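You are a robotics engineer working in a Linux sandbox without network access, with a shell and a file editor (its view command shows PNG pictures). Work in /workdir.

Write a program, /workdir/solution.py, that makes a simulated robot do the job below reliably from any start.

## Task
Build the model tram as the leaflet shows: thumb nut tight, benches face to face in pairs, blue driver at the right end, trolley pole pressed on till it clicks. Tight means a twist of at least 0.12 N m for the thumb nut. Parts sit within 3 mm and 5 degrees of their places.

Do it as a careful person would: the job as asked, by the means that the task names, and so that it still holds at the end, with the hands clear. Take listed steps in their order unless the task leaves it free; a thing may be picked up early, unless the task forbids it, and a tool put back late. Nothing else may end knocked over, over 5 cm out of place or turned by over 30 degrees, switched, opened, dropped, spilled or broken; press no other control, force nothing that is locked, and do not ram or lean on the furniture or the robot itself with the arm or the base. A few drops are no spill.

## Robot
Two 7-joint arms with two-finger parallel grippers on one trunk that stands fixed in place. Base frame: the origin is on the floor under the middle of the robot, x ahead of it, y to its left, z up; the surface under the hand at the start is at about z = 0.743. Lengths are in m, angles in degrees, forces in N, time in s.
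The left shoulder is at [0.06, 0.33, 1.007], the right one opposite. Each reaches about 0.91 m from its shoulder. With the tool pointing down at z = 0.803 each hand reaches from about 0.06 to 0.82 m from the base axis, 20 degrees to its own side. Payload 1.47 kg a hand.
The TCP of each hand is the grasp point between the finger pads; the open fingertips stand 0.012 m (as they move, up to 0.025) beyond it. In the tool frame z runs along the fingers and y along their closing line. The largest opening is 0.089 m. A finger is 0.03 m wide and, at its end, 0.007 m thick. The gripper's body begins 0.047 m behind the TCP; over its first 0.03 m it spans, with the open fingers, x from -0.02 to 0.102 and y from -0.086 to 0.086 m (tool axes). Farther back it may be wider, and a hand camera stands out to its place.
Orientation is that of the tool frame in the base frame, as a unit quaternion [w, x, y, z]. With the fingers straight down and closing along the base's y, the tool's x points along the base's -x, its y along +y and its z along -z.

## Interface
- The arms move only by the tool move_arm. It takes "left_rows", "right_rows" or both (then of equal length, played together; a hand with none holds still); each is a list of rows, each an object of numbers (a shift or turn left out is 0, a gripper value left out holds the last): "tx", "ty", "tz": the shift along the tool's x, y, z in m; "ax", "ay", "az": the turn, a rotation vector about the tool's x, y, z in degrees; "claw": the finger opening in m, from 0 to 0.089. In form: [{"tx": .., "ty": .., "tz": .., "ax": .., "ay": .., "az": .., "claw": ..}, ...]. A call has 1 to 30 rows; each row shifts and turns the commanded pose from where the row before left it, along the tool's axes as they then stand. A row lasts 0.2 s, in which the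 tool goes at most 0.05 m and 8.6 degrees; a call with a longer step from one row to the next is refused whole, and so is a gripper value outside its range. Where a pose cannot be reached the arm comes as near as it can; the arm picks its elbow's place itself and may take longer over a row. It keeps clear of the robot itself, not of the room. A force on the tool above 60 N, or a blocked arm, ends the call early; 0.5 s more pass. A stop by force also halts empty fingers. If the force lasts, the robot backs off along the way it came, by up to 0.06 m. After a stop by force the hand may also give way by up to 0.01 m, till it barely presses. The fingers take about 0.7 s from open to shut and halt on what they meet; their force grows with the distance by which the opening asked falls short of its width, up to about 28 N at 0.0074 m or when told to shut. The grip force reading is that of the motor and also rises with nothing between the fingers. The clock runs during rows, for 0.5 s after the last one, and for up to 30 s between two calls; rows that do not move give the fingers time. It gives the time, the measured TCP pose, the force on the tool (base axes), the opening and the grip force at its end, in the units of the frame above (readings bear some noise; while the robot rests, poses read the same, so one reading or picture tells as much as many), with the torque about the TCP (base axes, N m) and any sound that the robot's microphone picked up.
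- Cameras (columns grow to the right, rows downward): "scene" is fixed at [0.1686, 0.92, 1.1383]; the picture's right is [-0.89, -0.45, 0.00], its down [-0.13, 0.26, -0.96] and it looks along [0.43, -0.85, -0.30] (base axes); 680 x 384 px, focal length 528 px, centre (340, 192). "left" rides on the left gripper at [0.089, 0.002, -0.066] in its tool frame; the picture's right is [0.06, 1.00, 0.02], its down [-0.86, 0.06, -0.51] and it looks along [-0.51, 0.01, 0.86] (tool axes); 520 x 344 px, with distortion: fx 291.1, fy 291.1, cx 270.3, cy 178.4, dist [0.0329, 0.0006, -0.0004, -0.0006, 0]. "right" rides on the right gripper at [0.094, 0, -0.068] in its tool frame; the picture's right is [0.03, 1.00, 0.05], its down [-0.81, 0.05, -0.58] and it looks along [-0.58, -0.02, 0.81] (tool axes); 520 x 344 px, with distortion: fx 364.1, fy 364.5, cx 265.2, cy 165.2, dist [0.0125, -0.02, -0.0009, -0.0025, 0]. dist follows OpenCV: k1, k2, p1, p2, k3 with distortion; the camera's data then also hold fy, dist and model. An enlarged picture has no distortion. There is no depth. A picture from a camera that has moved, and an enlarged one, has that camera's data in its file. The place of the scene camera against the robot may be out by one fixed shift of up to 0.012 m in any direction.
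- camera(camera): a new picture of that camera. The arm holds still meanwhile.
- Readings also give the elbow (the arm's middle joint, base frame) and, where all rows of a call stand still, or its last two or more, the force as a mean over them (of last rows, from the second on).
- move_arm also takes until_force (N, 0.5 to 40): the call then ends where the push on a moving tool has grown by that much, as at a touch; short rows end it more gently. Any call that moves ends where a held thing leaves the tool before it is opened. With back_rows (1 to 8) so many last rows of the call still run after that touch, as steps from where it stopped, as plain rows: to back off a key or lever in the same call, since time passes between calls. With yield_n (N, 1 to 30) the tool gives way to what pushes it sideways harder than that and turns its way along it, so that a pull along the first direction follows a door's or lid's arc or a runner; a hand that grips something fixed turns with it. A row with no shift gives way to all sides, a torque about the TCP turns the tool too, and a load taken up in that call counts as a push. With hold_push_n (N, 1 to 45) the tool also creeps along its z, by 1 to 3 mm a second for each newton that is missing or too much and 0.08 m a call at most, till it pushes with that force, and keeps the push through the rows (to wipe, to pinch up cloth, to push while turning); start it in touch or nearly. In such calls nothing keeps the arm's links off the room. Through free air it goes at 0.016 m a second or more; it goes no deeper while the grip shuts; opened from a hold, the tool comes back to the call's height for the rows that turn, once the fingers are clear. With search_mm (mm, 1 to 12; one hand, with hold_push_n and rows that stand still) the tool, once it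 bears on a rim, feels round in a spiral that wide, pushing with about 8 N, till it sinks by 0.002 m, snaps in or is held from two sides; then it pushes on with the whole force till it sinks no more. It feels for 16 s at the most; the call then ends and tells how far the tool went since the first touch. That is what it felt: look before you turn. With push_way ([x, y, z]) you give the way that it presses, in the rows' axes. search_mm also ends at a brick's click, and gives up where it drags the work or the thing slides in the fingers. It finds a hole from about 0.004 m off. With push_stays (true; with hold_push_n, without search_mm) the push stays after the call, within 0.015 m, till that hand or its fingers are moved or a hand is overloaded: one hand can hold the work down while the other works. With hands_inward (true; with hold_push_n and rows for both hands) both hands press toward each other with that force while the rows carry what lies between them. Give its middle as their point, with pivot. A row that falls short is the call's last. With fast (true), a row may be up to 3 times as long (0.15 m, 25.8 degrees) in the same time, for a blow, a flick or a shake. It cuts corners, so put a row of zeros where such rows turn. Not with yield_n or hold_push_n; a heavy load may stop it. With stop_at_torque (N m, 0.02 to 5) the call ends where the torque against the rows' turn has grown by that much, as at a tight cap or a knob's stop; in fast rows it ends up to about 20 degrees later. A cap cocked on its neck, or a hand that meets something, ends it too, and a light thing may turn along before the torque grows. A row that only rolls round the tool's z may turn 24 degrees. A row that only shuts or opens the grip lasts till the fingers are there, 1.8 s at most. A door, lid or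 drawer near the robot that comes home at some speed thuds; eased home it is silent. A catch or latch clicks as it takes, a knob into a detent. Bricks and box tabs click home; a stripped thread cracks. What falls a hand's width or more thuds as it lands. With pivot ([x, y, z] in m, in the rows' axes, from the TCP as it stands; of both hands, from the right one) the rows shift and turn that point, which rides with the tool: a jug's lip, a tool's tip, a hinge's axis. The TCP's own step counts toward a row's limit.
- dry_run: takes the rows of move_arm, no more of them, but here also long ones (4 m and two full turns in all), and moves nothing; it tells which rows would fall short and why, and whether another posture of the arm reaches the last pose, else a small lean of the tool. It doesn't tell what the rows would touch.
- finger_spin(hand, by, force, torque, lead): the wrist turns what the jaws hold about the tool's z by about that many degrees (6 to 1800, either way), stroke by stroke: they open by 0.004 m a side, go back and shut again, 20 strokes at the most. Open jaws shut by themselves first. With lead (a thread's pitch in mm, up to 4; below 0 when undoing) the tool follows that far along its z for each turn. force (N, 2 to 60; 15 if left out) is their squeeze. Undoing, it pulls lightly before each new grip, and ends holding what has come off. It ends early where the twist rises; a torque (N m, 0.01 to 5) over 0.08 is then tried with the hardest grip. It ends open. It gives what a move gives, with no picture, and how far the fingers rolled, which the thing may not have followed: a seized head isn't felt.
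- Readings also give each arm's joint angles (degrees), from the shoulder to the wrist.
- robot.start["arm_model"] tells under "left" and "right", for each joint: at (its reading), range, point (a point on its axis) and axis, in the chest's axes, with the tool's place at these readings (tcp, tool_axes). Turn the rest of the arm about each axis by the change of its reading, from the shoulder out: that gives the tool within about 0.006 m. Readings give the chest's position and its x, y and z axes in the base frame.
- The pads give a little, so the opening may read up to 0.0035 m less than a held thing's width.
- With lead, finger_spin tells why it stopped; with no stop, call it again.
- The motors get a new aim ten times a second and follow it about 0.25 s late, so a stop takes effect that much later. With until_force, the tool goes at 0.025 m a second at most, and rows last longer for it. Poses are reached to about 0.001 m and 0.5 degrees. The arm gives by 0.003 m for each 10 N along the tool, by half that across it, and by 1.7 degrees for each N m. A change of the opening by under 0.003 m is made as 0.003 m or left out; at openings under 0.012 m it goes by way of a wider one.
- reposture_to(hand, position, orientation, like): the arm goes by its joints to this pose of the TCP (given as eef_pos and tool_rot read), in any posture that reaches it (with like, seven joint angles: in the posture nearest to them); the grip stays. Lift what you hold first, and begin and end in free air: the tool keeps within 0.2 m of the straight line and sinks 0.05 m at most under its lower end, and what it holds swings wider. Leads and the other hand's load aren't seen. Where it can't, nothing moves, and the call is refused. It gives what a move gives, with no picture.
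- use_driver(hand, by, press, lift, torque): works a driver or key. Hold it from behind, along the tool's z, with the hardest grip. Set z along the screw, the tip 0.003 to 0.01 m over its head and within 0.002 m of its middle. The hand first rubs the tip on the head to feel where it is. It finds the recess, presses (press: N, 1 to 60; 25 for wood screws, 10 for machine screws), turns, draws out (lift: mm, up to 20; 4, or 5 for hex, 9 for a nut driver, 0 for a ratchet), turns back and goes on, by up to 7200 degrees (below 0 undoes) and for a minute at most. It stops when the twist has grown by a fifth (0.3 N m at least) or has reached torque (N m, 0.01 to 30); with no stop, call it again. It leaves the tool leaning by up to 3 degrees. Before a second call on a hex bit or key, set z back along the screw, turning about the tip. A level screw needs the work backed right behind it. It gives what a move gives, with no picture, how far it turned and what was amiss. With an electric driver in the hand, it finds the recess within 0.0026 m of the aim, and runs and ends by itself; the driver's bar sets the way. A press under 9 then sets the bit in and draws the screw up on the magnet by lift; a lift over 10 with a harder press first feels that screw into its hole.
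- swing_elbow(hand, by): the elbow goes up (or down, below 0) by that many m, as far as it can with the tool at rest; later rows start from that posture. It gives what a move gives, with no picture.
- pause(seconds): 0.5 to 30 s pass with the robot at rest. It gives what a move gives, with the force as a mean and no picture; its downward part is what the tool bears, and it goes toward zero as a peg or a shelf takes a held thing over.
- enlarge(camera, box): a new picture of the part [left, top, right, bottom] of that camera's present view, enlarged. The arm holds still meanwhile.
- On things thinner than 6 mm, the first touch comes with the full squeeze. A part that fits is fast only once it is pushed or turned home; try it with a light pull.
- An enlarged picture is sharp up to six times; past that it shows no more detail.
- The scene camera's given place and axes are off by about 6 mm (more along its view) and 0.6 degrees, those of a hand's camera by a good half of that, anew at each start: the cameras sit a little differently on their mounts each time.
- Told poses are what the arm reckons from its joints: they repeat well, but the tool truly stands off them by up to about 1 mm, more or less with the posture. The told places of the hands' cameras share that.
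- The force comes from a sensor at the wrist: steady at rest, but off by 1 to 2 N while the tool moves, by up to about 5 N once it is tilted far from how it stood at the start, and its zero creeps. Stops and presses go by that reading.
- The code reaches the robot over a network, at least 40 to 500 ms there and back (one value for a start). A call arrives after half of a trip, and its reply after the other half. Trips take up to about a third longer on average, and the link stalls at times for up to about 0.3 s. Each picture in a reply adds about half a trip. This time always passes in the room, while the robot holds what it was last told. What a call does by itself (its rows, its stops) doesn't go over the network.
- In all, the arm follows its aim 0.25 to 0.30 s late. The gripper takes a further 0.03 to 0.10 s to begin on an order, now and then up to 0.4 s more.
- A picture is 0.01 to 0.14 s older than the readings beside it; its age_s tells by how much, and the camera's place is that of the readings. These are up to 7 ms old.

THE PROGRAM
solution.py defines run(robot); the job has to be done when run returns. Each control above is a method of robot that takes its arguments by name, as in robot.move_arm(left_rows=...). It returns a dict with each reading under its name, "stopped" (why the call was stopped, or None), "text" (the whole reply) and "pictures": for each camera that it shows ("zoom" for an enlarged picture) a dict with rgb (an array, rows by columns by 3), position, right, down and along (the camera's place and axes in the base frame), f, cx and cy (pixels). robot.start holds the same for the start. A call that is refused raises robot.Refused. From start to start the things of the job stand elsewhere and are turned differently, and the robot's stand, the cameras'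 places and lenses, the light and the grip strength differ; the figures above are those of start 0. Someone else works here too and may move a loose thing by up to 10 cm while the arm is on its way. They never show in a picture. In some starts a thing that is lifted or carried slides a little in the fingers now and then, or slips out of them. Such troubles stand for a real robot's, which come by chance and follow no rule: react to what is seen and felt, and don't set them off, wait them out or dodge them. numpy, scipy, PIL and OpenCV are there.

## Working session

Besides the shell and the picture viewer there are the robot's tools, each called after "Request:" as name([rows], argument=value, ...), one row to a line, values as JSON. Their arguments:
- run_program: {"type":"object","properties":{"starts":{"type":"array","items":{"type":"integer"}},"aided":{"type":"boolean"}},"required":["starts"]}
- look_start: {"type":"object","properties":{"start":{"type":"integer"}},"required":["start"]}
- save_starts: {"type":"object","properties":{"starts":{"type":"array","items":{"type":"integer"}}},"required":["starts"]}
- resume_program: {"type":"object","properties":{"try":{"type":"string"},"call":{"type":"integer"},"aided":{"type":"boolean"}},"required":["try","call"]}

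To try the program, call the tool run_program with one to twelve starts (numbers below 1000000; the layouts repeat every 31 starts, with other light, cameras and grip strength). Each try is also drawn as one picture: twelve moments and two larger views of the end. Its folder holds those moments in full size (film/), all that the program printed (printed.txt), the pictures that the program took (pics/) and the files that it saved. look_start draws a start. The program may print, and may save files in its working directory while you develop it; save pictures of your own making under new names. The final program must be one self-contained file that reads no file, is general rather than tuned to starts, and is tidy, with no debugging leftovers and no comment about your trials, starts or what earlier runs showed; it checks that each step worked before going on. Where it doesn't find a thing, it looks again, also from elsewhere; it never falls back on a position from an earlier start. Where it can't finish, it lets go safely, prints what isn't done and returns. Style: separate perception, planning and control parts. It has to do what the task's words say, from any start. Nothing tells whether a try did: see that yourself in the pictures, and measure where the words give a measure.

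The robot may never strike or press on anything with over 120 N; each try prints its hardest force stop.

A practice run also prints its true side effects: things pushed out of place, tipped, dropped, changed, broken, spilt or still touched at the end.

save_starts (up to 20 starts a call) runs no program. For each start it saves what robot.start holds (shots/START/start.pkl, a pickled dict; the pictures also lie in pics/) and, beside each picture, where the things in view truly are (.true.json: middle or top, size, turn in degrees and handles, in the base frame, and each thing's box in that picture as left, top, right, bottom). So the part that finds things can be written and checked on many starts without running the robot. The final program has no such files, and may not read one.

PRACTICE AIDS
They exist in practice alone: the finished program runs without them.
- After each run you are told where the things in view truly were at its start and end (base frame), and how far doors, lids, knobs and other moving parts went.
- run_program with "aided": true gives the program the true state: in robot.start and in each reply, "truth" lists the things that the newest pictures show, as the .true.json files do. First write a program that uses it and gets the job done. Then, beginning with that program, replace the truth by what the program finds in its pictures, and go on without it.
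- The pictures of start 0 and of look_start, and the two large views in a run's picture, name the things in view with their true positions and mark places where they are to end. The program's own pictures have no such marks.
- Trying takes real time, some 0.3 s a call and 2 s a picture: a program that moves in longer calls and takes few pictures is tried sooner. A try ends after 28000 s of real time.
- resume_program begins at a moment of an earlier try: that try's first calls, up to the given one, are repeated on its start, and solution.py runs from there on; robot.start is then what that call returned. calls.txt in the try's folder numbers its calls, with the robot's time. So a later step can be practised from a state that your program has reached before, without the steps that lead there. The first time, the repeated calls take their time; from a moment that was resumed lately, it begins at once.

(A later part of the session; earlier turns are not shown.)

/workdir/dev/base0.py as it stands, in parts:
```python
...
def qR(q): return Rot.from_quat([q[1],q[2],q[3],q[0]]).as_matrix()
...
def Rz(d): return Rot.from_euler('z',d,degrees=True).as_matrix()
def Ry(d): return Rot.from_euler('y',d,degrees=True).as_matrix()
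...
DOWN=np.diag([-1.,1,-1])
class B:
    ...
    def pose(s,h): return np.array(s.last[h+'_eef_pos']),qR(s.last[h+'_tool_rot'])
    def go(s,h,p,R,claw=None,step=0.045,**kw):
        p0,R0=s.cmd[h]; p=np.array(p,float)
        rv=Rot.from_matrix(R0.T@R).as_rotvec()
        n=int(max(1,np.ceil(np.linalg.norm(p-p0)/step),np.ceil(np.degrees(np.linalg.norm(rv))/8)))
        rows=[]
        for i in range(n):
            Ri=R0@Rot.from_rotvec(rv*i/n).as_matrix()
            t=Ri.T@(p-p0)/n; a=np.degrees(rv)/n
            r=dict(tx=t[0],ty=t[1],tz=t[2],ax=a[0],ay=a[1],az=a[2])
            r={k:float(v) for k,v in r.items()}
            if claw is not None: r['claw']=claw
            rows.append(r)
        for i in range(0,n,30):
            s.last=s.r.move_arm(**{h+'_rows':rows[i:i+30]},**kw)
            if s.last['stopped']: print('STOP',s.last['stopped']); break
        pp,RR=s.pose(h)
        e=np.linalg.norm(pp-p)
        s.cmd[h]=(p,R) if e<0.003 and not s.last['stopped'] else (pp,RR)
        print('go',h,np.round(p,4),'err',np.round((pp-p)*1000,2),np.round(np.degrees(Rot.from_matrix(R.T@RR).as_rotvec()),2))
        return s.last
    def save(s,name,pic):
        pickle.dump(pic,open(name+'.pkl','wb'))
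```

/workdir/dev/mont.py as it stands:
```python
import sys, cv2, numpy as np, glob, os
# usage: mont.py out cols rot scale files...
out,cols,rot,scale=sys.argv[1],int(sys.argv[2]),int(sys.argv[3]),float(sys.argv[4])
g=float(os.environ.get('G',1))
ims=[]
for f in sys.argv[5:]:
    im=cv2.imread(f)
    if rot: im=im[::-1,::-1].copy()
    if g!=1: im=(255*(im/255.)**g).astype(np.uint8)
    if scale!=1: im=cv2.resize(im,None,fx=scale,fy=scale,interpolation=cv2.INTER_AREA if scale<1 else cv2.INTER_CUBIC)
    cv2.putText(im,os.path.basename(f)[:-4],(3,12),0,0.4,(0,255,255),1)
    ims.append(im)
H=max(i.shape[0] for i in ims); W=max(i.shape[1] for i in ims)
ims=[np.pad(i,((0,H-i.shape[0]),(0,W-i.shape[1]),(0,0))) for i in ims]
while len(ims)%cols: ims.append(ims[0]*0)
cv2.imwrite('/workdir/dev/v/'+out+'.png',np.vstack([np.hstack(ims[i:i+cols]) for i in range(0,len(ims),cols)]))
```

```bash
cd /workdir; cat dev/base0.py > solution.py; cat >> solution.py <<'E'
import time
def run(robot):
    b=B(robot)
    t0=time.time()
    def show(r,h='left'):
        R=qR(r[h+'_tool_rot'])
        print(round(time.time()-t0,1),r['time_s'],r[h+'_eef_pos'],np.round(np.degrees(Rot.from_matrix(R@b.cmd[h][1].T).as_rotvec()),2),r[h+'_ft_force'],r[h+'_opening'],r[h+'_grip_force'],r[h+'_joint angles'],r['stopped'])
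    r=b.go('left',[0.58,0.17,0.85],Rz(90)@DOWN); show(r)
    for i in range(2): show(robot.move_arm(left_rows=[{}]))
    for d in (0.0003,0.0003,0.0003,-0.0003,-0.0003,0.001,-0.001,0.005,-0.005,0.02,-0.02,0.02,-0.02):
        print(d,end=' '); show(robot.move_arm(left_rows=[{'tx':d}]))
    show(robot.move_arm(left_rows=[{'claw':0}]))
    r=robot.move_arm(left_rows=[{'tz':0.035}]*2); show(r)
    r=robot.move_arm(left_rows=[{'tz':0.002}]*25,until_force=3); show(r); print(r['text'])
    for i in range(2): show(robot.move_arm(left_rows=[{}]))
    show(robot.move_arm(left_rows=[{'tz':0.001}]))
    show(robot.move_arm(left_rows=[{'tz':0.001}]))
    show(robot.move_arm(left_rows=[{'tz':-0.002}]))
    show(robot.move_arm(left_rows=[{'tz':-0.01}]))
    show(robot.move_arm(left_rows=[{'tz':-0.04}]*3))
    r=robot.dry_run(left_rows=[{'ty':-0.1},{'ty':-0.1},{'ty':-0.1},{'az':170},{'az':170}]); print(r)
    r=robot.dry_run(left_rows=[{'ty':-0.1}]); print(r)
E
```

```text
(no output)
```

Request:
run_program(starts=[0], aided=true)

```text
start 0: the program ran to its end; ended at 37 s after 28 calls; force stops 0; side effects: none; picture: runs/006_start0/film.png
truly, at the start (base frame, m): cobbled plinth middle [0.716, -0.049, 0.775], turned -1.0 degrees; wheelset middle [0.514, 0.362, 0.754], turned -136.0 degrees; wheelset middle [0.527, -0.206, 0.754], turned -142.0 degrees; tram truck middle [0.543, 0.275, 0.756], turned -2.0 degrees; tram floor middle [0.513, 0.029, 0.747], turned -101.0 degrees; tram bench middle [0.804, -0.204, 0.758], turned -159.0 degrees; tram bench middle [0.669, 0.502, 0.758], turned -87.0 degrees; tram bench middle [0.899, -0.374, 0.758], turned -150.0 degrees; tram bench middle [0.454, -0.384, 0.758], turned -178.0 degrees; driver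 figure middle [0.451, -0.299, 0.763], turned 8.0 degrees; passenger figure middle [0.497, -0.113, 0.763], turned 60.0 degrees; tram side middle [0.67, 0.334, 0.775], turned -96.0 degrees; tram side middle [0.714, 0.33, 0.775], turned 84.0 degrees; tram cab middle [0.851, -0.333, 0.771], turned -18.0 degrees; tram cab middle [0.62, -0.392, 0.771], turned 81.0 degrees; tram roof middle [0.879, 0.366, 0.759], turned -7.0 degrees
truly, at the end (base frame, m): cobbled plinth middle [0.716, -0.049, 0.775], turned -1.0 degrees; wheelset middle [0.514, 0.362, 0.754], turned -136.0 degrees; wheelset middle [0.527, -0.206, 0.754], turned -142.0 degrees; tram truck middle [0.543, 0.275, 0.756], turned -2.0 degrees; tram floor middle [0.513, 0.029, 0.747], turned -101.0 degrees; tram bench middle [0.804, -0.204, 0.758], turned -159.0 degrees; tram bench middle [0.669, 0.502, 0.758], turned -87.0 degrees; tram bench middle [0.899, -0.374, 0.758], turned -150.0 degrees; tram bench middle [0.454, -0.384, 0.758], turned -178.0 degrees; driver figure middle [0.451, -0.299, 0.763], turned 8.0 degrees; passenger figure middle [0.497, -0.113, 0.763], turned 60.0 degrees; tram side middle [0.67, 0.334, 0.775], turned -96.0 degrees; tram side middle [0.714, 0.33, 0.775], turned 84.0 degrees; tram cab middle [0.851, -0.333, 0.771], turned -18.0 degrees; tram cab middle [0.62, -0.392, 0.771], turned 81.0 degrees; tram roof middle [0.879, 0.366, 0.759], turned -7.0 degrees
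759], 'size': [0.224, 0.056, 0.031], 'yaw': -7.0, 'tilt': 0, 'foot_top_z': [0.743, 0.774]}], 'pictures': {}}
{'stopped': None, 'text': 'every row is in reach', 'every row is in reach': '', 'truth': [{'name': 'cobbled plinth', 'centre': [0.716, -0.049, 0.775], 'size': [0.26, 0.11, 0.064], 'yaw': -1.0, 'tilt': 0, 'foot_top_z': [0.743, 0.807]}, {'name': 'wheelset', 'centre': [0.514, 0.362, 0.754], 'size': [0.022, 0.052, 0.022], 'yaw': -136.0, 'tilt': 0, 'foot_top_z': [0.743, 0.765]}, {'name': 'wheelset', 'centre': [0.527, -0.206, 0.754], 'size': [0.022, 0.052, 0.022], 'yaw': -142.0, 'tilt': 0, 'foot_top_z': [0.743, 0.765]}, {'name': 'tram truck', 'centre': [0.543, 0.275, 0.756], 'size': [0.108, 0.05, 0.026], 'yaw': -2.0, 'tilt': 0, 'foot_top_z': [0.743, 0.769]}, {'name': 'tram floor', 'centre': [0.513, 0.029, 0.747], 'size': [0.22, 0.058, 0.008], 'yaw': -101.0, 'tilt': 0, 'foot_top_z': [0.743, 0.751]}, {'name': 'tram bench', 'centre': [0.804, -0.204, 0.758], 'size': [0.016, 0.024, 0.029], 'yaw': -159.0, 'tilt': 0, 'foot_top_z': [0.743, 0.772]}, {'name': 'tram bench', 'centre': [0.669, 0.502, 0.758], 'size': [0.016, 0.024, 0.029], 'yaw': -87.0, 'tilt': 0, 'foot_top_z': [0.743, 0.772]}, {'name': 'tram bench', 'centre': [0.899, -0.374, 0.758], 'size': [0.016, 0.024, 0.029], 'yaw': -150.0, 'tilt': 0, 'foot_top_z': [0.743, 0.772]}, {'name': 'tram bench', 'centre': [0.454, -0.384, 0.758], 'size': [0.016, 0.024, 0.029], 'yaw': -178.0, 'tilt': 0, 'foot_top_z': [0.743, 0.772]}, {'name': 'driver figure', 'centre': [0.451, -0.299, 0.763], 'size': [0.012, 0.012, 0.039], 'yaw': 8.0, 'tilt': 0, 'foot_top_z': [0.743, 0.783]}, {'name': 'passenger figure', 'centre': [0.497, -0.113, 0.763], 'size': [0.012, 0.012, 0.039], 'yaw': 60.0, 'tilt': 0, 'foot_top_z': [0.743, 0.783]}, {'name': 'tram side',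 'centre': [0.67, 0.334, 0.775], 'size': [0.132, 0.01, 0.056], 'yaw': -96.0, 'tilt': 0, 'foot_top_z': [0.747, 0.803]}, {'name': 'tram side', 'centre': [0.714, 0.33, 0.775], 'size': [0.132, 0.01, 0.056], 'yaw': 84.0, 'tilt': 0, 'foot_top_z': [0.747, 0.803]}, {'name': 'tram cab', 'centre': [0.851, -0.333, 0.771], 'size': [0.022, 0.048, 0.056], 'yaw': -18.0, 'tilt': 0, 'foot_top_z': [0.743, 0.8]}, {'name': 'tram cab', 'centre': [0.62, -0.392, 0.771], 'size': [0.022, 0.048, 0.056], 'yaw': 81.0, 'tilt': 0, 'foot_top_z': [0.743, 0.8]}, {'name': 'tram roof', 'centre': [0.879, 0.366, 0.759], 'size': [0.224, 0.056, 0.031], 'yaw': -7.0, 'tilt': 0, 'foot_top_z': [0.743, 0.774]}], 'pictures': {}}
```

```bash
cd /workdir; cut -c1-900 runs/$(ls runs | tail -1)/printed.txt
```

```text
go left [0.58 0.17 0.85] err [ 0.   0.4 -1. ] [-0.08  0.24 -0.16]
1.5 3.4 [0.58, 0.1704, 0.849] [-0.24  0.08  0.16] [0.0, 0.0, -0.2] 0.0888 0.0 [35.6, 23.1, -20.5, 108.6, 10.6, 50.1, -80.0] None
2.0 4.5 [0.5796, 0.1702, 0.8491] [-0.16  0.    0.16] [0.1, 0.0, 0.0] 0.0888 0.0 [35.6, 23.0, -20.5, 108.7, 10.5, 50.1, -80.0] None
2.6 5.8 [0.5796, 0.1702, 0.8491] [-0.16  0.    0.16] [0.0, 0.1, 0.0] 0.0888 0.1 [35.6, 23.0, -20.5, 108.7, 10.5, 50.1, -80.0] None
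0.0003 3.3 7.1 [0.5796, 0.1702, 0.8491] [-0.16  0.    0.16] [0.1, 0.0, 0.0] 0.0888 0.1 [35.6, 23.0, -20.5, 108.7, 10.5, 50.1, -80.0] None
0.0003 3.8 8.2 [0.5801, 0.1694, 0.8491] [-0.24  0.08  0.16] [-0.1, 0.1, 0.1] 0.0888 0.0 [35.6, 23.1, -20.4, 108.5, 10.5, 50.1, -80.0] None
0.0003 4.4 9.5 [0.5801, 0.1695, 0.8491] [-0.16  0.    0.16] [0.1, 0.2, 0.1] 0.0888 0.1 [35.6, 23.1, -20.4, 108.5, 10.5, 50.1, -80.0] None
-0.0003 4.9 10.7 [0.5801, 0.1695, 0.8491] [-0.16  0.    0.16] [0.1, 0.1, 0.2] 0.0888 0.0 [35.6, 23.1, -20.4, 108.5, 10.5, 50.1, -80.0] None
-0.0003 5.4 11.8 [0.5797, 0.1707, 0.8491] [-0.16  0.    0.16] [0.0, 0.0, 0.3] 0.0888 0.0 [35.6, 23.0, -20.5, 108.7, 10.5, 50.1, -80.0] None
0.001 6.0 13.0 [0.5793, 0.1687, 0.8493] [-0.16  0.    0.16] [-0.1, 0.1, 0.1] 0.0888 0.1 [35.7, 23.0, -20.4, 108.7, 10.5, 50.1, -79.8] None
-0.001 6.5 14.2 [0.58, 0.1705, 0.8491] [-0.16  0.    0.16] [-0.2, 0.0, 0.1] 0.0888 0.1 [35.5, 23.0, -20.4, 108.7, 10.5, 50.1, -80.0] None
0.005 7.0 15.4 [0.5801, 0.1652, 0.8496] [-0.16  0.    0.16] [0.0, 0.1, 0.2] 0.0888 0.0 [35.8, 23.3, -20.2, 108.2, 10.5, 50.2, -79.5] None
-0.005 7.5 16.6 [0.58, 0.17, 0.8493] [-0.16  0.    0.16] [0.0, 0.1, 0.1] 0.0888 0.2 [35.5, 23.0, -20.3, 108.6, 10.4, 50.1, -79.9] None
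0.02 8.0 17.9 [0.5793, 0.1495, 0.8497] [-0.24  0.08  0.08] [0.1, -0.2, 0.1] 0.0888 0.0 [38.7, 24.2, -21.8, 107.1, 11.6, 50.8, -78.7] None
-0.02 8.7 19.2 [0.5794, 0.1697, 0.8493] [-0.16  0.    0.08] [-0.1, -0.1, -0.1] 0.0888 0.1 [37.2, 23.2, -22.2, 108.7, 11.4, 50.2, -80.6] None
0.02 9.2 20.4 [0.5801, 0.1507, 0.8497] [-0.08  0.08  0.16] [0.1, 0.3, 0.0] 0.0888 0.0 [38.2, 24.3, -21.4, 106.9, 11.3, 50.8, -78.5] None
-0.02 9.7 21.6 [0.5793, 0.1696, 0.8491] [-0.16  0.    0.16] [-0.1, 0.1, 0.2] 0.0888 0.1 [36.8, 23.1, -21.7, 108.8, 11.2, 50.1, -80.5] None
10.5 23.4 [0.5795, 0.1701, 0.8491] [-0.16  0.    0.16] [0.1, 0.2, 0.0] 0.0 22.5 [36.8, 23.2, -21.7, 108.7, 11.2, 50.1, -80.4] None
11.4 24.8 [0.5802, 0.1705, 0.7795] [-0.16  0.    0.16] [0.1, 0.3, 0.5] 0.0 22.6 [34.3, 30.5, -18.6, 110.5, 14.5, 41.3, -82.7] None
12.7 27.3 [0.5797, 0.1702, 0.7677] [-0.16  0.    0.16] [0.1, 0.1, 0.5] 0.0 23.1 [33.9, 31.7, -17.9, 110.7, 14.9, 39.8, -83.0] stopped in row 8 (left hand): the force on the tool changed by as much as was asked; the commanded pose now lies on the row's line, as far along as the tool got
time_s: 27.3
left_eef_pos: [0.5797, 0.1702, 0.7677]
left_tool_rot: [0.001, 0.708, -0.706, 0.001]
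left_ft_force: [0.1, 0.1, 0.5]
left_ft_torque: [-0.01, -0.02, 0.01]
left_opening: 0.0
left_grip_force: 23.1
left_joint angles: [33.9, 31.7, -17.9, 110.7, 14.9, 39.8, -83.0]
left_elbow: [0.2321, 0.234, 1.23]
right_eef_pos: [0.4089, -0.2172, 1.0305]
right_tool_rot: [0.0, 0.0, 1.0, 0.0]
right_ft_force: [0.0, 0.1, 0.5]
right_ft_torque: [-0.01, -0.01, 0.0]
right_opening: 0.0888
right_grip_force: 0.0
right_joint angles: [64.8, -28.9, -38.1, 127.3, -17.9, 76.8, -145.4]
right_elbow: [0.044, -0.4391, 1.283]
left joints allow a turn about the tool's z of: [140.0, -290.0]
chest position: [-0.0001, -0.0001, 1.0069]
chest axes: [[1.0, 0.0, 0.0], [0.0, 1.0, 0.0], [0.0, 0.0, 1.0]]
stopped in row 8 (left hand): the force on the tool changed by as much as was asked; the commanded pose now lies on the row's line, as far along as the tool got
13.4 28.4 [0.5797, 0.1703, 0.7677] [-0.16  0.    0.16] [-0.1, 0.2, 0.4] 0.0 22.7 [33.9, 31.7, -17.9, 110.7, 15.0, 39.8, -83.0] None
14.1 29.6 [0.5797, 0.1702, 0.7677] [-0.16  0.    0.16] [0.0, 0.1, 0.5] 0.0 23.0 [33.9, 31.7, -17.9, 110.7, 15.0, 39.8, -83.0] None
14.8 30.9 [0.5798, 0.1702, 0.7677] [-0.16  0.    0.16] [-0.6, 0.2, 2.7] 0.0 22.8 [33.9, 31.8, -17.9, 110.7, 14.9, 39.8, -82.9] None
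15.5 32.1 [0.5798, 0.1702, 0.7676] [-0.16  0.    0.16] [-1.6, 0.4, 5.0] 0.0 22.6 [33.9, 31.8, -18.0, 110.6, 14.9, 39.8, -82.9] None
16.2 33.3 [0.5798, 0.1702, 0.7677] [-0.08  0.08  0.16] [0.1, 0.1, 1.2] 0.0 22.3 [33.9, 31.7, -17.9, 110.7, 14.9, 39.8, -82.9] None
16.8 34.5 [0.5793, 0.1704, 0.7774] [-0.24  0.08  0.16] [0.1, 0.0, 0.2] 0.0 21.9 [34.0, 30.5, -18.2, 110.8, 14.3, 40.9, -82.6] None
17.9 36.2 [0.5798, 0.1705, 0.8983] [-0.16  0.    0.16] [0.2, 0.2, 0.4] 0.0 22.4 [35.1, 18.8, -20.1, 105.7, 7.8, 56.7, -78.2] None
{'stopped': None, 'text': 'left hand would fall short: row 2, 3, 4, 5 (row 2: the arm is stretched; short by 0.028 m and 0.0 degrees; no clear posture reaches the last pose from here)', 'left hand would fall short': 'row 2, 3, 4, 5 (row 2: the arm is stretched; short by 0.028 m and 0.0 degrees; no clear posture reaches the last pose from here)', 'truth': [{'name': 'cobbled plinth', 'centre': [0.716, -0.049, 0.775], 'size': [0.26, 0.11, 0.064], 'yaw': -1.0, 'tilt': 0, 'foot_top_z': [0.743, 0.807]}, {'name': 'wheelset', 'centre': [0.514, 0.362, 0.754], 'size': [0.022, 0.052, 0.022], 'yaw': -136.0, 'tilt': 0, 'foot_top_z': [0.743, 0.765]}, {'name': 'wheelset', 'centre': [0.527, -0.206, 0.754], 'size': [0.022, 0.052, 0.022], 'yaw': -142.0, 'tilt': 0, 'foot_top_z': [0.743, 0.765]}, {'name': 'tram truck', 'centre': [0.543, 0.275, 0.756], 'size': [0.108, 0.05, 0.026], 'yaw': -2.0, 'tilt': 0, 'f
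{'stopped': None, 'text': 'every row is in reach', 'every row is in reach': '', 'truth': [{'name': 'cobbled plinth', 'centre': [0.716, -0.049, 0.775], 'size': [0.26, 0.11, 0.064], 'yaw': -1.0, 'tilt': 0, 'foot_top_z': [0.743, 0.807]}, {'name': 'wheelset', 'centre': [0.514, 0.362, 0.754], 'size': [0.022, 0.052, 0.022], 'yaw': -136.0, 'tilt': 0, 'foot_top_z': [0.743, 0.765]}, {'name': 'wheelset', 'centre': [0.527, -0.206, 0.754], 'size': [0.022, 0.052, 0.022], 'yaw': -142.0, 'tilt': 0, 'foot_top_z': [0.743, 0.765]}, {'name': 'tram truck', 'centre': [0.543, 0.275, 0.756], 'size': [0.108, 0.05, 0.026], 'yaw': -2.0, 'tilt': 0, 'foot_top_z': [0.743, 0.769]}, {'name': 'tram floor', 'centre': [0.513, 0.029, 0.747], 'size': [0.22, 0.058, 0.008], 'yaw': -101.0, 'tilt': 0, 'foot_top_z': [0.743, 0.751]}, {'name': 'tram bench', 'centre': [0.804, -0.204, 0.758], 'size': [0.016, 0.024, 0.029], 'yaw': -
```

View /workdir/dev/v/c.png

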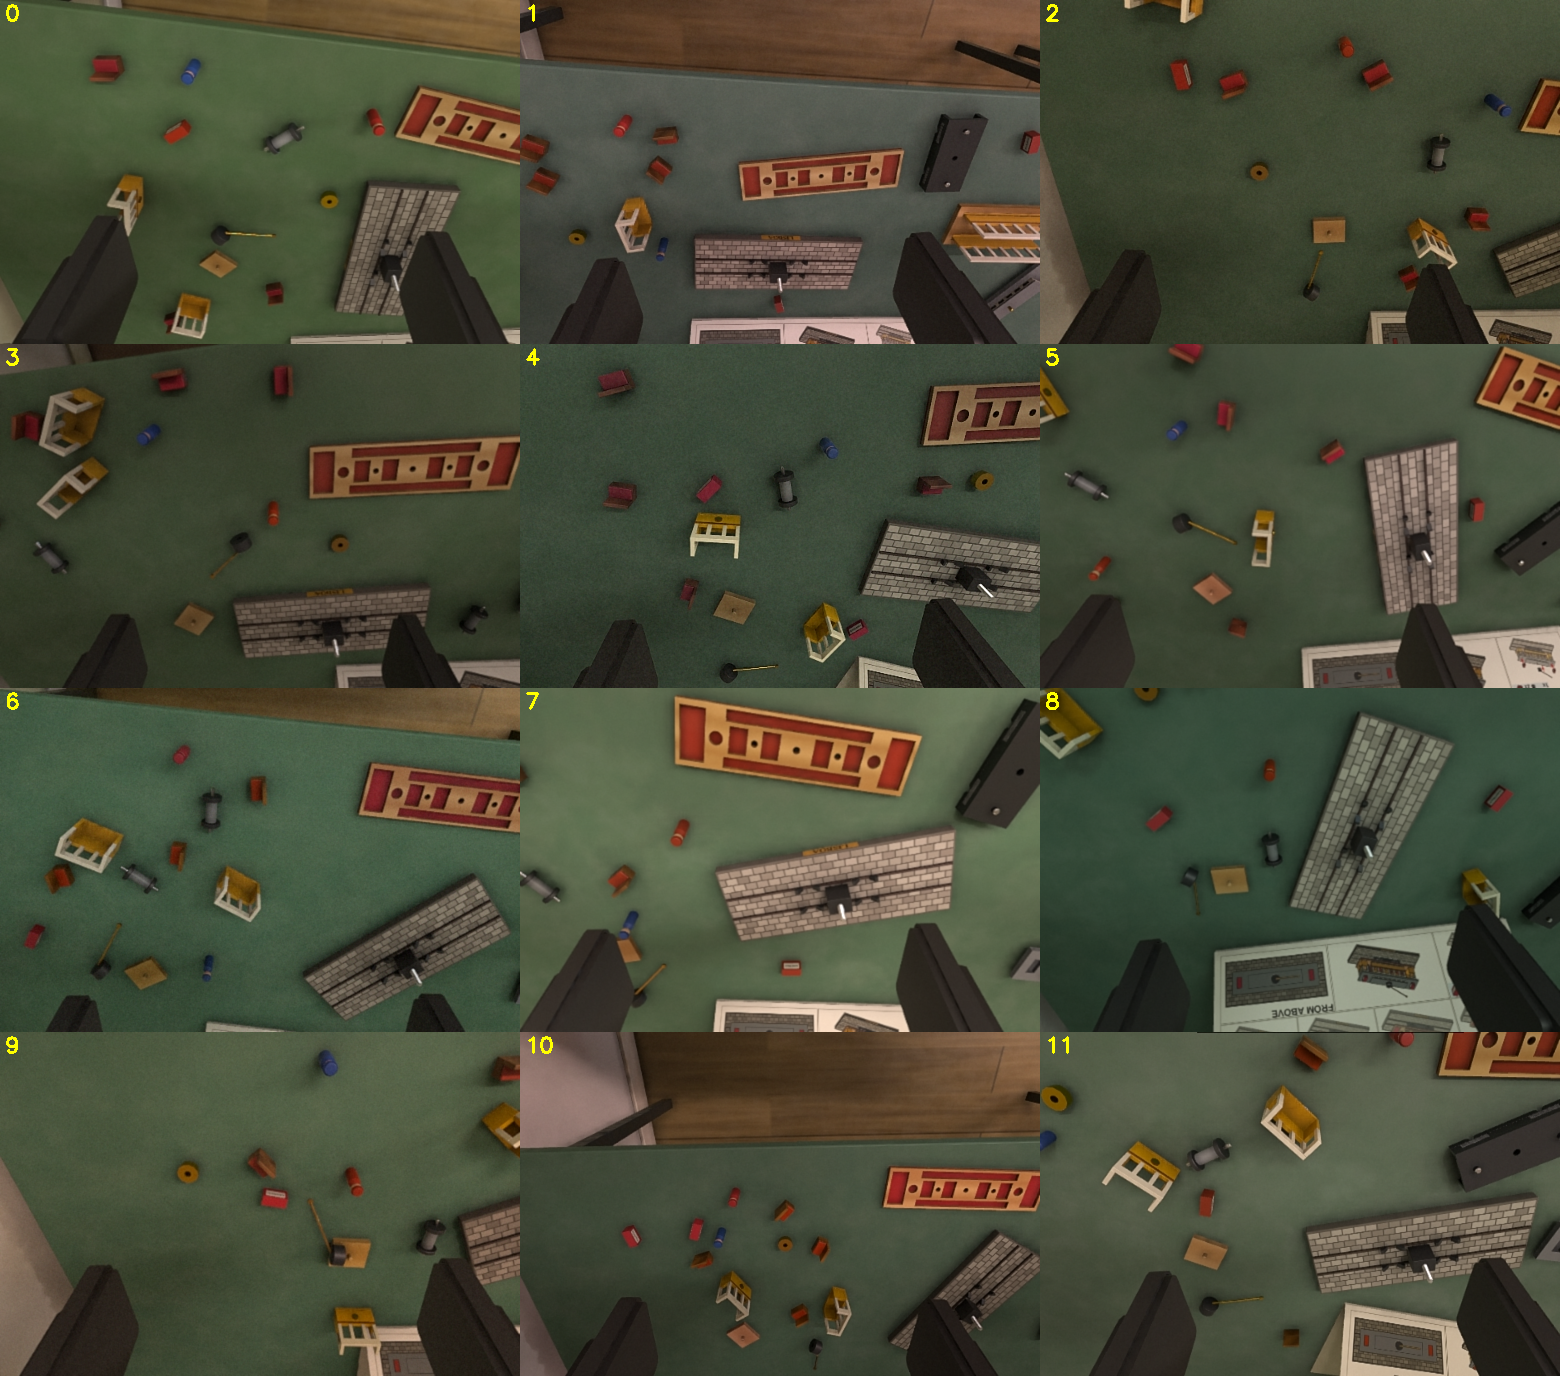

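```bash
cd /workdir; cat >> dev/base0.py <<'E'
SH={'left':np.array([.06,.33,1.007]),'right':np.array([.06,-.33,1.007])}
def camR(pic): return np.array([pic['right'],pic['down'],pic['along']]).T
def proj(pic,P,pos=None,R=None):
    pos=pic['position'] if pos is None else pos; R=camR(pic) if R is None else R
    c=(np.atleast_2d(P)-pos)@R
    K=np.array([[pic['f'],0,pic['cx']],[0,pic.get('fy',pic['f']),pic['cy']],[0,0,1]])
    return cv2.projectPoints(c,np.zeros(3),np.zeros(3),K,np.array(pic.get('dist',np.zeros(5)),float))[0][:,0]
def back(pic,uv,z):
    K=np.array([[pic['f'],0,pic['cx']],[0,pic.get('fy',pic['f']),pic['cy']],[0,0,1]])
    n=cv2.undistortPoints(np.array([[uv]],float),K,np.array(pic.get('dist',np.zeros(5)),float))[0,0]
    d=camR(pic)@[n[0],n[1],1]
    return pic['position']+d*(z-pic['position'][2])/d[2]
def wrap(a): return (a+180)%360-180
class V(B):
    def __init__(s,robot):
        B.__init__(s,robot); s.mount={}; s.yaw={'left':0,'right':0}
        for h in s.cmd:
            p,R=s.cmd[h]; pic=robot.start['pictures'][h]
            s.mount[h]=(R.T@(pic['position']-p),R.T@camR(pic))
    def goyaw(s,h,p,yaw,tilt=0,claw=None):
        # yaw unwrapped so joint 7 stays inside its range
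        d=np.array(p)-SH[h]; c=np.degrees(np.arctan2(d[1],d[0]))+(180 if h=='left' else 180)
        yaw=c+wrap(yaw-c)
        if h=='right': yaw-=360
        y0=s.yaw[h]; p0=s.cmd[h][0]
        n=int(abs(yaw-y0)//120)+1
        for i in range(1,n+1):
            s.go(h,p0+(np.array(p)-p0)*i/n,Rz(y0+(yaw-y0)*i/n)@Ry(tilt)@DOWN,claw=claw)
        s.yaw[h]=yaw
    def shot(s,h,name,P,rad):
        p,R=s.pose(h); mp,mR=s.mount[h]; pic=s.r.start['pictures'][h]
        cp,cR=p+R@mp,R@mR
        u,v=proj(pic,P,cp,cR)[0]; hh=max(rad/((P-cp)@cR[:,2])*pic['f'],29); hw=hh*520/344
        box=[int(max(0,u-hw)),int(max(0,v-hh)),int(min(520,u+hw)),int(min(344,v+hh))]
        r=s.r.enlarge(camera=h,box=box)
        z=r['pictures']['zoom']; z['tool']=(p,R); z['hand']=h; z['truth']=r.get('truth'); z['box']=box; z['open']=s.last[h+'_opening']; z['joints']=s.last[h+'_joint angles']
        s.save(name,z); cv2.imwrite(name+'.png',z['rgb'][...,::-1])
    def view(s,h,name,P,rad,yaw,tilt,dist=0.22,zmin=0.87):
        P=np.array(P,float)
        R=Rz(yaw)@Ry(tilt)@DOWN; mp,mR=s.mount[h]
        ray=R@mR@np.array([0,-0.2,1]); ray/=np.linalg.norm(ray)
        p=P-ray*dist-R@mp
        if p[2]<zmin: p=p+ray*(zmin-p[2])/ray[2]
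        s.goyaw(h,p,yaw,tilt)
        s.shot(h,name,P,rad)
E
sed -i "s/print('go',h,/e>0.003 and print('go',h,/" dev/base0.py
cat dev/base0.py > solution.py; cat >> solution.py <<'E'
def run(robot):
    b=V(robot); T=robot.start['truth']; pr=robot.start['pictures']['right']
    z=T[0]['foot_top_z'][0]
    def th(n,k=0): return [t for t in T if n in t['name']][k]
    b.goyaw('left',[0.4,0.4,1.0],0)
    items=[('nut',back(pr,(462,137),z+.005),0,.012),('box',back(pr,(189,145),z+.006),0,.018),('pad',back(pr,(215,263),z+.003),0,.035),('pole',back(pr,(228,326),z+.01),0,.05)]
    for n,rad in (('bench',.022),('driver',.025),('cab',.042),('wheel',.028)):
        t=min([t for t in T if n in t['name']],key=lambda t:np.hypot(t['centre'][0]-.55,t['centre'][1]+.25)); items.append((n,t['centre'],t['yaw'],rad))
    for k,(yaw,tilt) in enumerate(((-60,22),(-60,-30),(-150,-25),(-240,-30),(-320,-30))):
        for n,P,y,rad in items:
            try: b.view('right',f'{n}_{k}',P,rad,yaw,tilt)
            except Exception as e: print(n,k,e)
    b.goyaw('right',[0.4,-0.4,1.0],-90)
    items=[(n,th(n)['centre'],0,r) for n,r in (('plinth',.06),('floor',.08),('truck',.05),('side',.07),('roof',.09))]
    for k,(yaw,tilt) in enumerate(((30,22),(30,-30),(120,-25),(210,-10),(290,-30))):
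        for n,P,y,rad in items:
            try: b.view('left',f'{n}_{k}',P,rad,yaw,tilt,dist=0.27)
            except Exception as e: print(n,k,e)
E
```

```text
(no output)
```

Request:
run_program(starts=[4], aided=true)

```text
start 4: the program ran to its end; ended at 164 s after 138 calls; force stops 0; side effects: none; picture: runs/007_start4/film.png
truly, at the start (base frame, m): cobbled plinth middle [0.609, -0.002, 0.772], turned 78.0 degrees; wheelset middle [0.758, 0.323, 0.751], turned 158.0 degrees; wheelset middle [0.481, -0.238, 0.751], turned 98.0 degrees; tram truck middle [0.428, 0.285, 0.753], turned -99.0 degrees; tram floor middle [0.41, 0.018, 0.744], turned -90.0 degrees; tram bench middle [0.371, -0.391, 0.754], turned -167.0 degrees; tram bench middle [0.486, -0.074, 0.754], turned -1.0 degrees; tram bench middle [0.614, -0.362, 0.754], turned -112.0 degrees; tram bench middle [0.478, -0.412, 0.754], turned 168.0 degrees; driver figure middle [0.436, -0.196, 0.76], turned 121.0 degrees; passenger figure middle [0.554, 0.479, 0.76], turned 165.0 degrees; tram side middle [0.531, 0.309, 0.772], turned -97.0 degrees; tram side middle [0.575, 0.304, 0.772], turned 83.0 degrees; tram cab middle [0.524, -0.315, 0.768], turned 173.0 degrees; tram cab middle [0.681, -0.192, 0.768], turned 55.0 degrees; tram roof middle [0.666, 0.43, 0.755], turned -69.0 degrees
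truly, at the end (base frame, m): cobbled plinth middle [0.609, -0.002, 0.772], turned 78.0 degrees; wheelset middle [0.758, 0.323, 0.751], turned 158.0 degrees; tram truck middle [0.428, 0.285, 0.753], turned -99.0 degrees; tram floor middle [0.41, 0.018, 0.744], turned -90.0 degrees; tram bench middle [0.371, -0.391, 0.754], turned -167.0 degrees; tram bench middle [0.486, -0.074, 0.754], turned -1.0 degrees; tram bench middle [0.614, -0.362, 0.754], turned -112.0 degrees; tram bench middle [0.478, -0.412, 0.754], turned 168.0 degrees; driver figure middle [0.436, -0.196, 0.76], turned 121.0 degrees; passenger figure middle [0.554, 0.479, 0.76], turned 165.0 degrees; tram side middle [0.531, 0.309, 0.772], turned -97.0 degrees; tram side middle [0.575, 0.304, 0.772], turned 83.0 degrees; tram cab middle [0.524, -0.315, 0.768], turned 173.0 degrees; tram cab middle [0.681, -0.192, 0.768], turned 55.0 degrees; tram roof middle [0.666, 0.43, 0.755], turned -69.0 degrees; destination box middle [0.478, -0.321, 0.748], turned -137.0 degrees
go right [ 0.8075 -0.3698  0.8751] err [-92.08  -6.78  -4.81] [ 0.04 -0.04 -0.07]
go right [0.4546 0.0303 0.8819] err [  3.92 -15.03  -0.07] [0.14 2.16 0.17]
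go right [ 0.6864 -0.2811  0.8839] err [-18.02  -0.1    0.13] [-0.01  0.27 -0.26]
go right [ 0.8073 -0.2716  0.8909] err [-139.07   -9.71   -6.27] [ 0.02  0.16 -0.27]
pole 2 -18 is not a number from 0 to 344
go right [ 0.8114 -0.3397  0.8869] err [-114.21   -8.49   -5.87] [ 0.03 -0.02 -0.14]
go left [0.6524 0.0403 0.948 ] err [-5.41  9.13  0.93] [ 3.12 -0.25 -7.19]
go left [0.7094 0.4723 0.931 ] err [-52.41 -47.07   6.53] [-0.2   0.15 -0.04]
go left [ 0.6404 -0.0862  0.935 ] err [-18.22 119.62  -6.16] [10.5  -0.54 19.9 ]
go left [0.6541 0.0068 0.9524] err [ 35.42 289.48 -28.95] [ 23.2  -10.07  73.24]
plinth 3 278404 is not a number from 0 to 520
```

```bash
cd /workdir; D=runs/007_start4; ls $D | head -100 | tr '\n' ' '; cat $D/printed.txt | head -20; python3 -c "
import pickle
for n in ['nut_0','box_0','pole_0','pad_0']:
    z=pickle.load(open('$D/'+n+'.pkl','rb')); print(n,z['f'],z['box'],[t['name'] for t in z['truth']])
"; G=0.6 python3 dev/mont.py a 4 1 1 $D/nut_[013].png $D/pad_1.png $D/box_[0123].png $D/pole_[0134].png $D/bench_[0123].png $D/driver_[12].png $D/wheel_[02].png
```

```text
bench_0.pkl bench_0.png bench_1.pkl bench_1.png bench_2.pkl bench_2.png bench_3.pkl bench_3.png bench_4.pkl bench_4.png box_0.pkl box_0.png box_1.pkl box_1.png box_2.pkl box_2.png box_3.pkl box_3.png box_4.pkl box_4.png cab_0.pkl cab_0.png cab_1.pkl cab_1.png cab_2.pkl cab_2.png cab_3.pkl cab_3.png cab_4.pkl cab_4.png calls.txt driver_0.pkl driver_0.png driver_1.pkl driver_1.png driver_2.pkl driver_2.png driver_3.pkl driver_3.png driver_4.pkl driver_4.png film film.png floor_0.pkl floor_0.png floor_1.pkl floor_1.png floor_2.pkl floor_2.png floor_3.pkl floor_3.png floor_4.pkl floor_4.png nut_0.pkl nut_0.png nut_1.pkl nut_1.png nut_2.pkl nut_2.png nut_3.pkl nut_3.png nut_4.pkl nut_4.png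 pad_0.pkl pad_0.png pad_1.pkl pad_1.png pad_2.pkl pad_2.png pad_3.pkl pad_3.png pad_4.pkl pad_4.png pics plinth_0.pkl plinth_0.png plinth_1.pkl plinth_1.png plinth_2.pkl plinth_2.png plinth_4.pkl plinth_4.png pole_0.pkl pole_0.png pole_1.pkl pole_1.png pole_3.pkl pole_3.png pole_4.pkl pole_4.png printed.txt roof_0.pkl roof_0.png roof_1.pkl roof_1.png roof_2.pkl roof_2.png roof_3.pkl roof_3.png roof_4.pkl go right [ 0.8075 -0.3698  0.8751] err [-92.08  -6.78  -4.81] [ 0.04 -0.04 -0.07]
go right [0.4546 0.0303 0.8819] err [  3.92 -15.03  -0.07] [0.14 2.16 0.17]
go right [ 0.6864 -0.2811  0.8839] err [-18.02  -0.1    0.13] [-0.01  0.27 -0.26]
go right [ 0.8073 -0.2716  0.8909] err [-139.07   -9.71   -6.27] [ 0.02  0.16 -0.27]
pole 2 -18 is not a number from 0 to 344
go right [ 0.8114 -0.3397  0.8869] err [-114.21   -8.49   -5.87] [ 0.03 -0.02 -0.14]
go left [0.6524 0.0403 0.948 ] err [-5.41  9.13  0.93] [ 3.12 -0.25 -7.19]
go left [0.7094 0.4723 0.931 ] err [-52.41 -47.07   6.53] [-0.2   0.15 -0.04]
go left [ 0.6404 -0.0862  0.935 ] err [-18.22 119.62  -6.16] [10.5  -0.54 19.9 ]
go left [0.6541 0.0068 0.9524] err [ 35.42 289.48 -28.95] [ 23.2  -10.07  73.24]
plinth 3 278404 is not a number from 0 to 520
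nut_0 1888.3 [216, 79, 304, 137] ['cobbled plinth', 'wheelset', 'wheelset', 'tram truck', 'tram floor', 'tram bench', 'tram bench', 'tram bench', 'tram bench', 'driver figure', 'passenger figure', 'tram side', 'tram side', 'tram cab', 'tram cab', 'tram roof']
box_0 1888.3 [214, 80, 302, 138] ['cobbled plinth', 'wheelset', 'wheelset', 'tram truck', 'tram floor', 'tram bench', 'tram bench', 'tram bench', 'tram bench', 'driver figure', 'passenger figure', 'tram side', 'tram side', 'tram cab', 'tram cab', 'tram roof']
pole_0 758.8 [273, 89, 493, 234] ['cobbled plinth', 'wheelset', 'wheelset', 'tram truck', 'tram floor', 'tram bench', 'tram bench', 'tram bench', 'tram bench', 'driver figure', 'passenger figure', 'tram side', 'tram side', 'tram cab', 'tram cab', 'tram roof']
pad_0 1064.7 [181, 56, 337, 159] ['cobbled plinth', 'wheelset', 'wheelset', 'tram truck', 'tram floor', 'tram bench', 'tram bench', 'tram bench', 'tram bench', 'driver figure', 'passenger figure', 'tram side', 'tram side', 'tram cab', 'tram cab', 'tram roof']
```

View /workdir/dev/v/a.png

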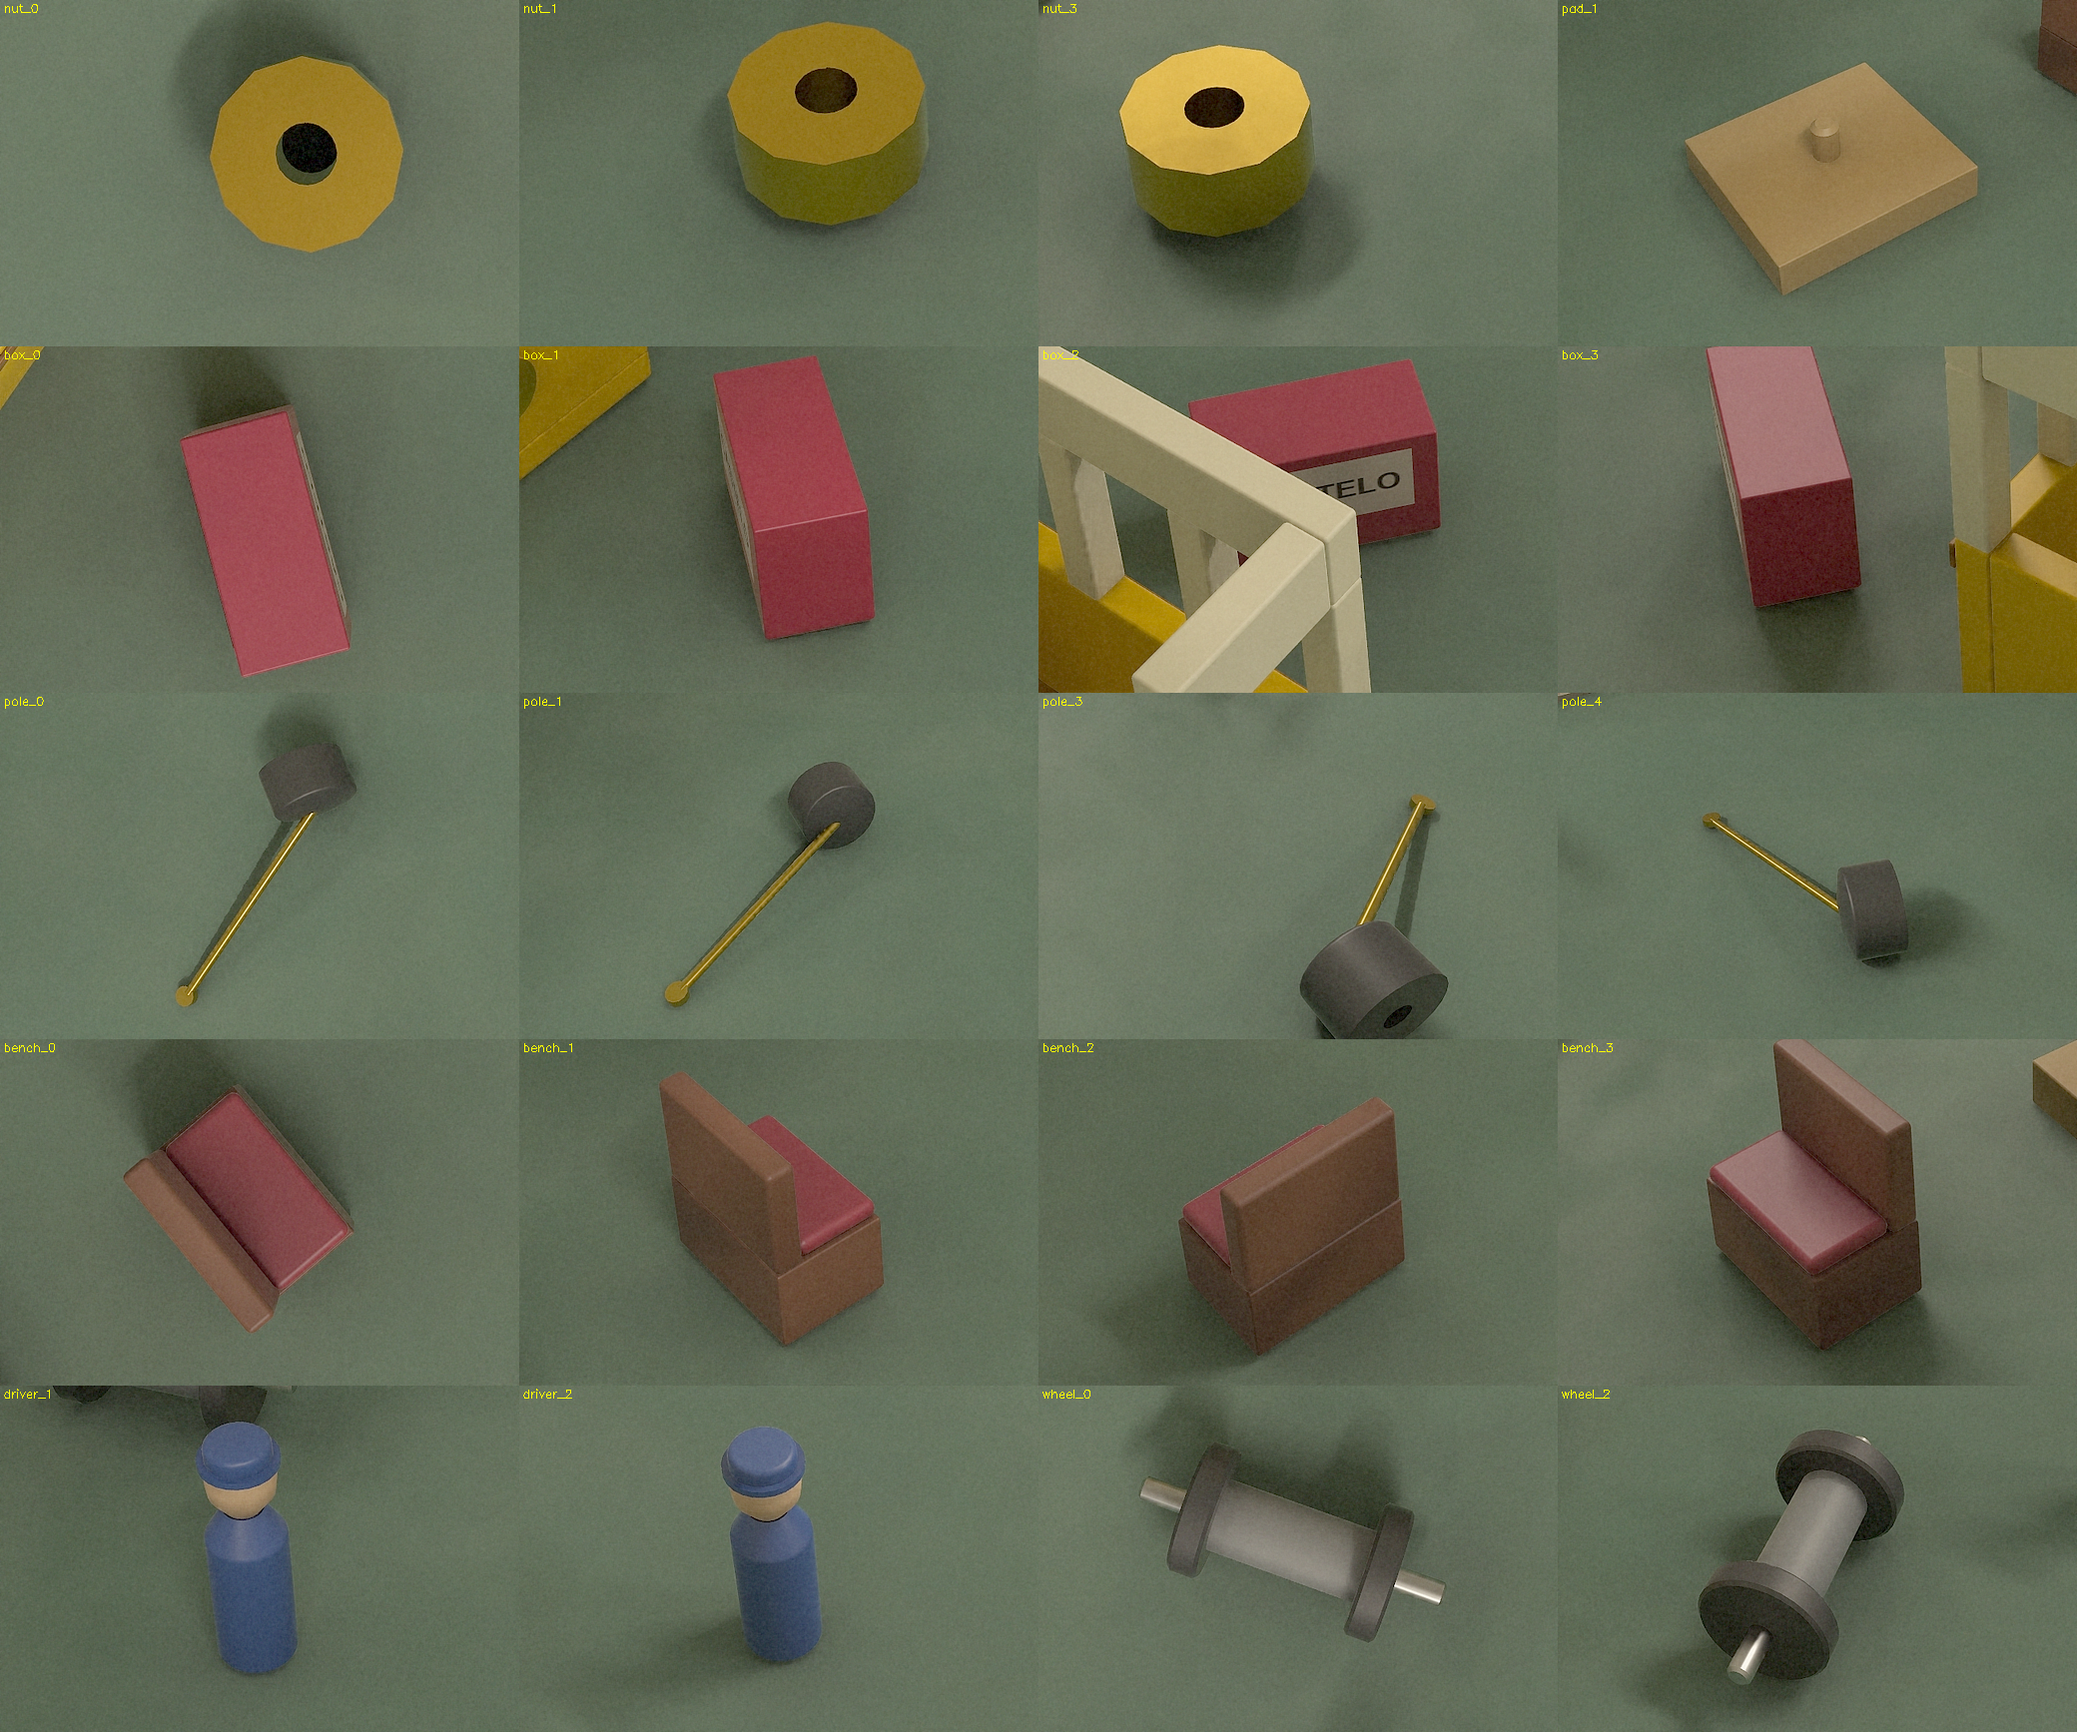

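```bash
cd /workdir; D=runs/007_start4; G=0.6 python3 dev/mont.py a 4 1 1 $D/cab_[0123].png $D/plinth_[012].png $D/truck_[012].png $D/floor_[01].png $D/side_[0124].png $D/roof_[0124].png
```

```text
(no output)
```

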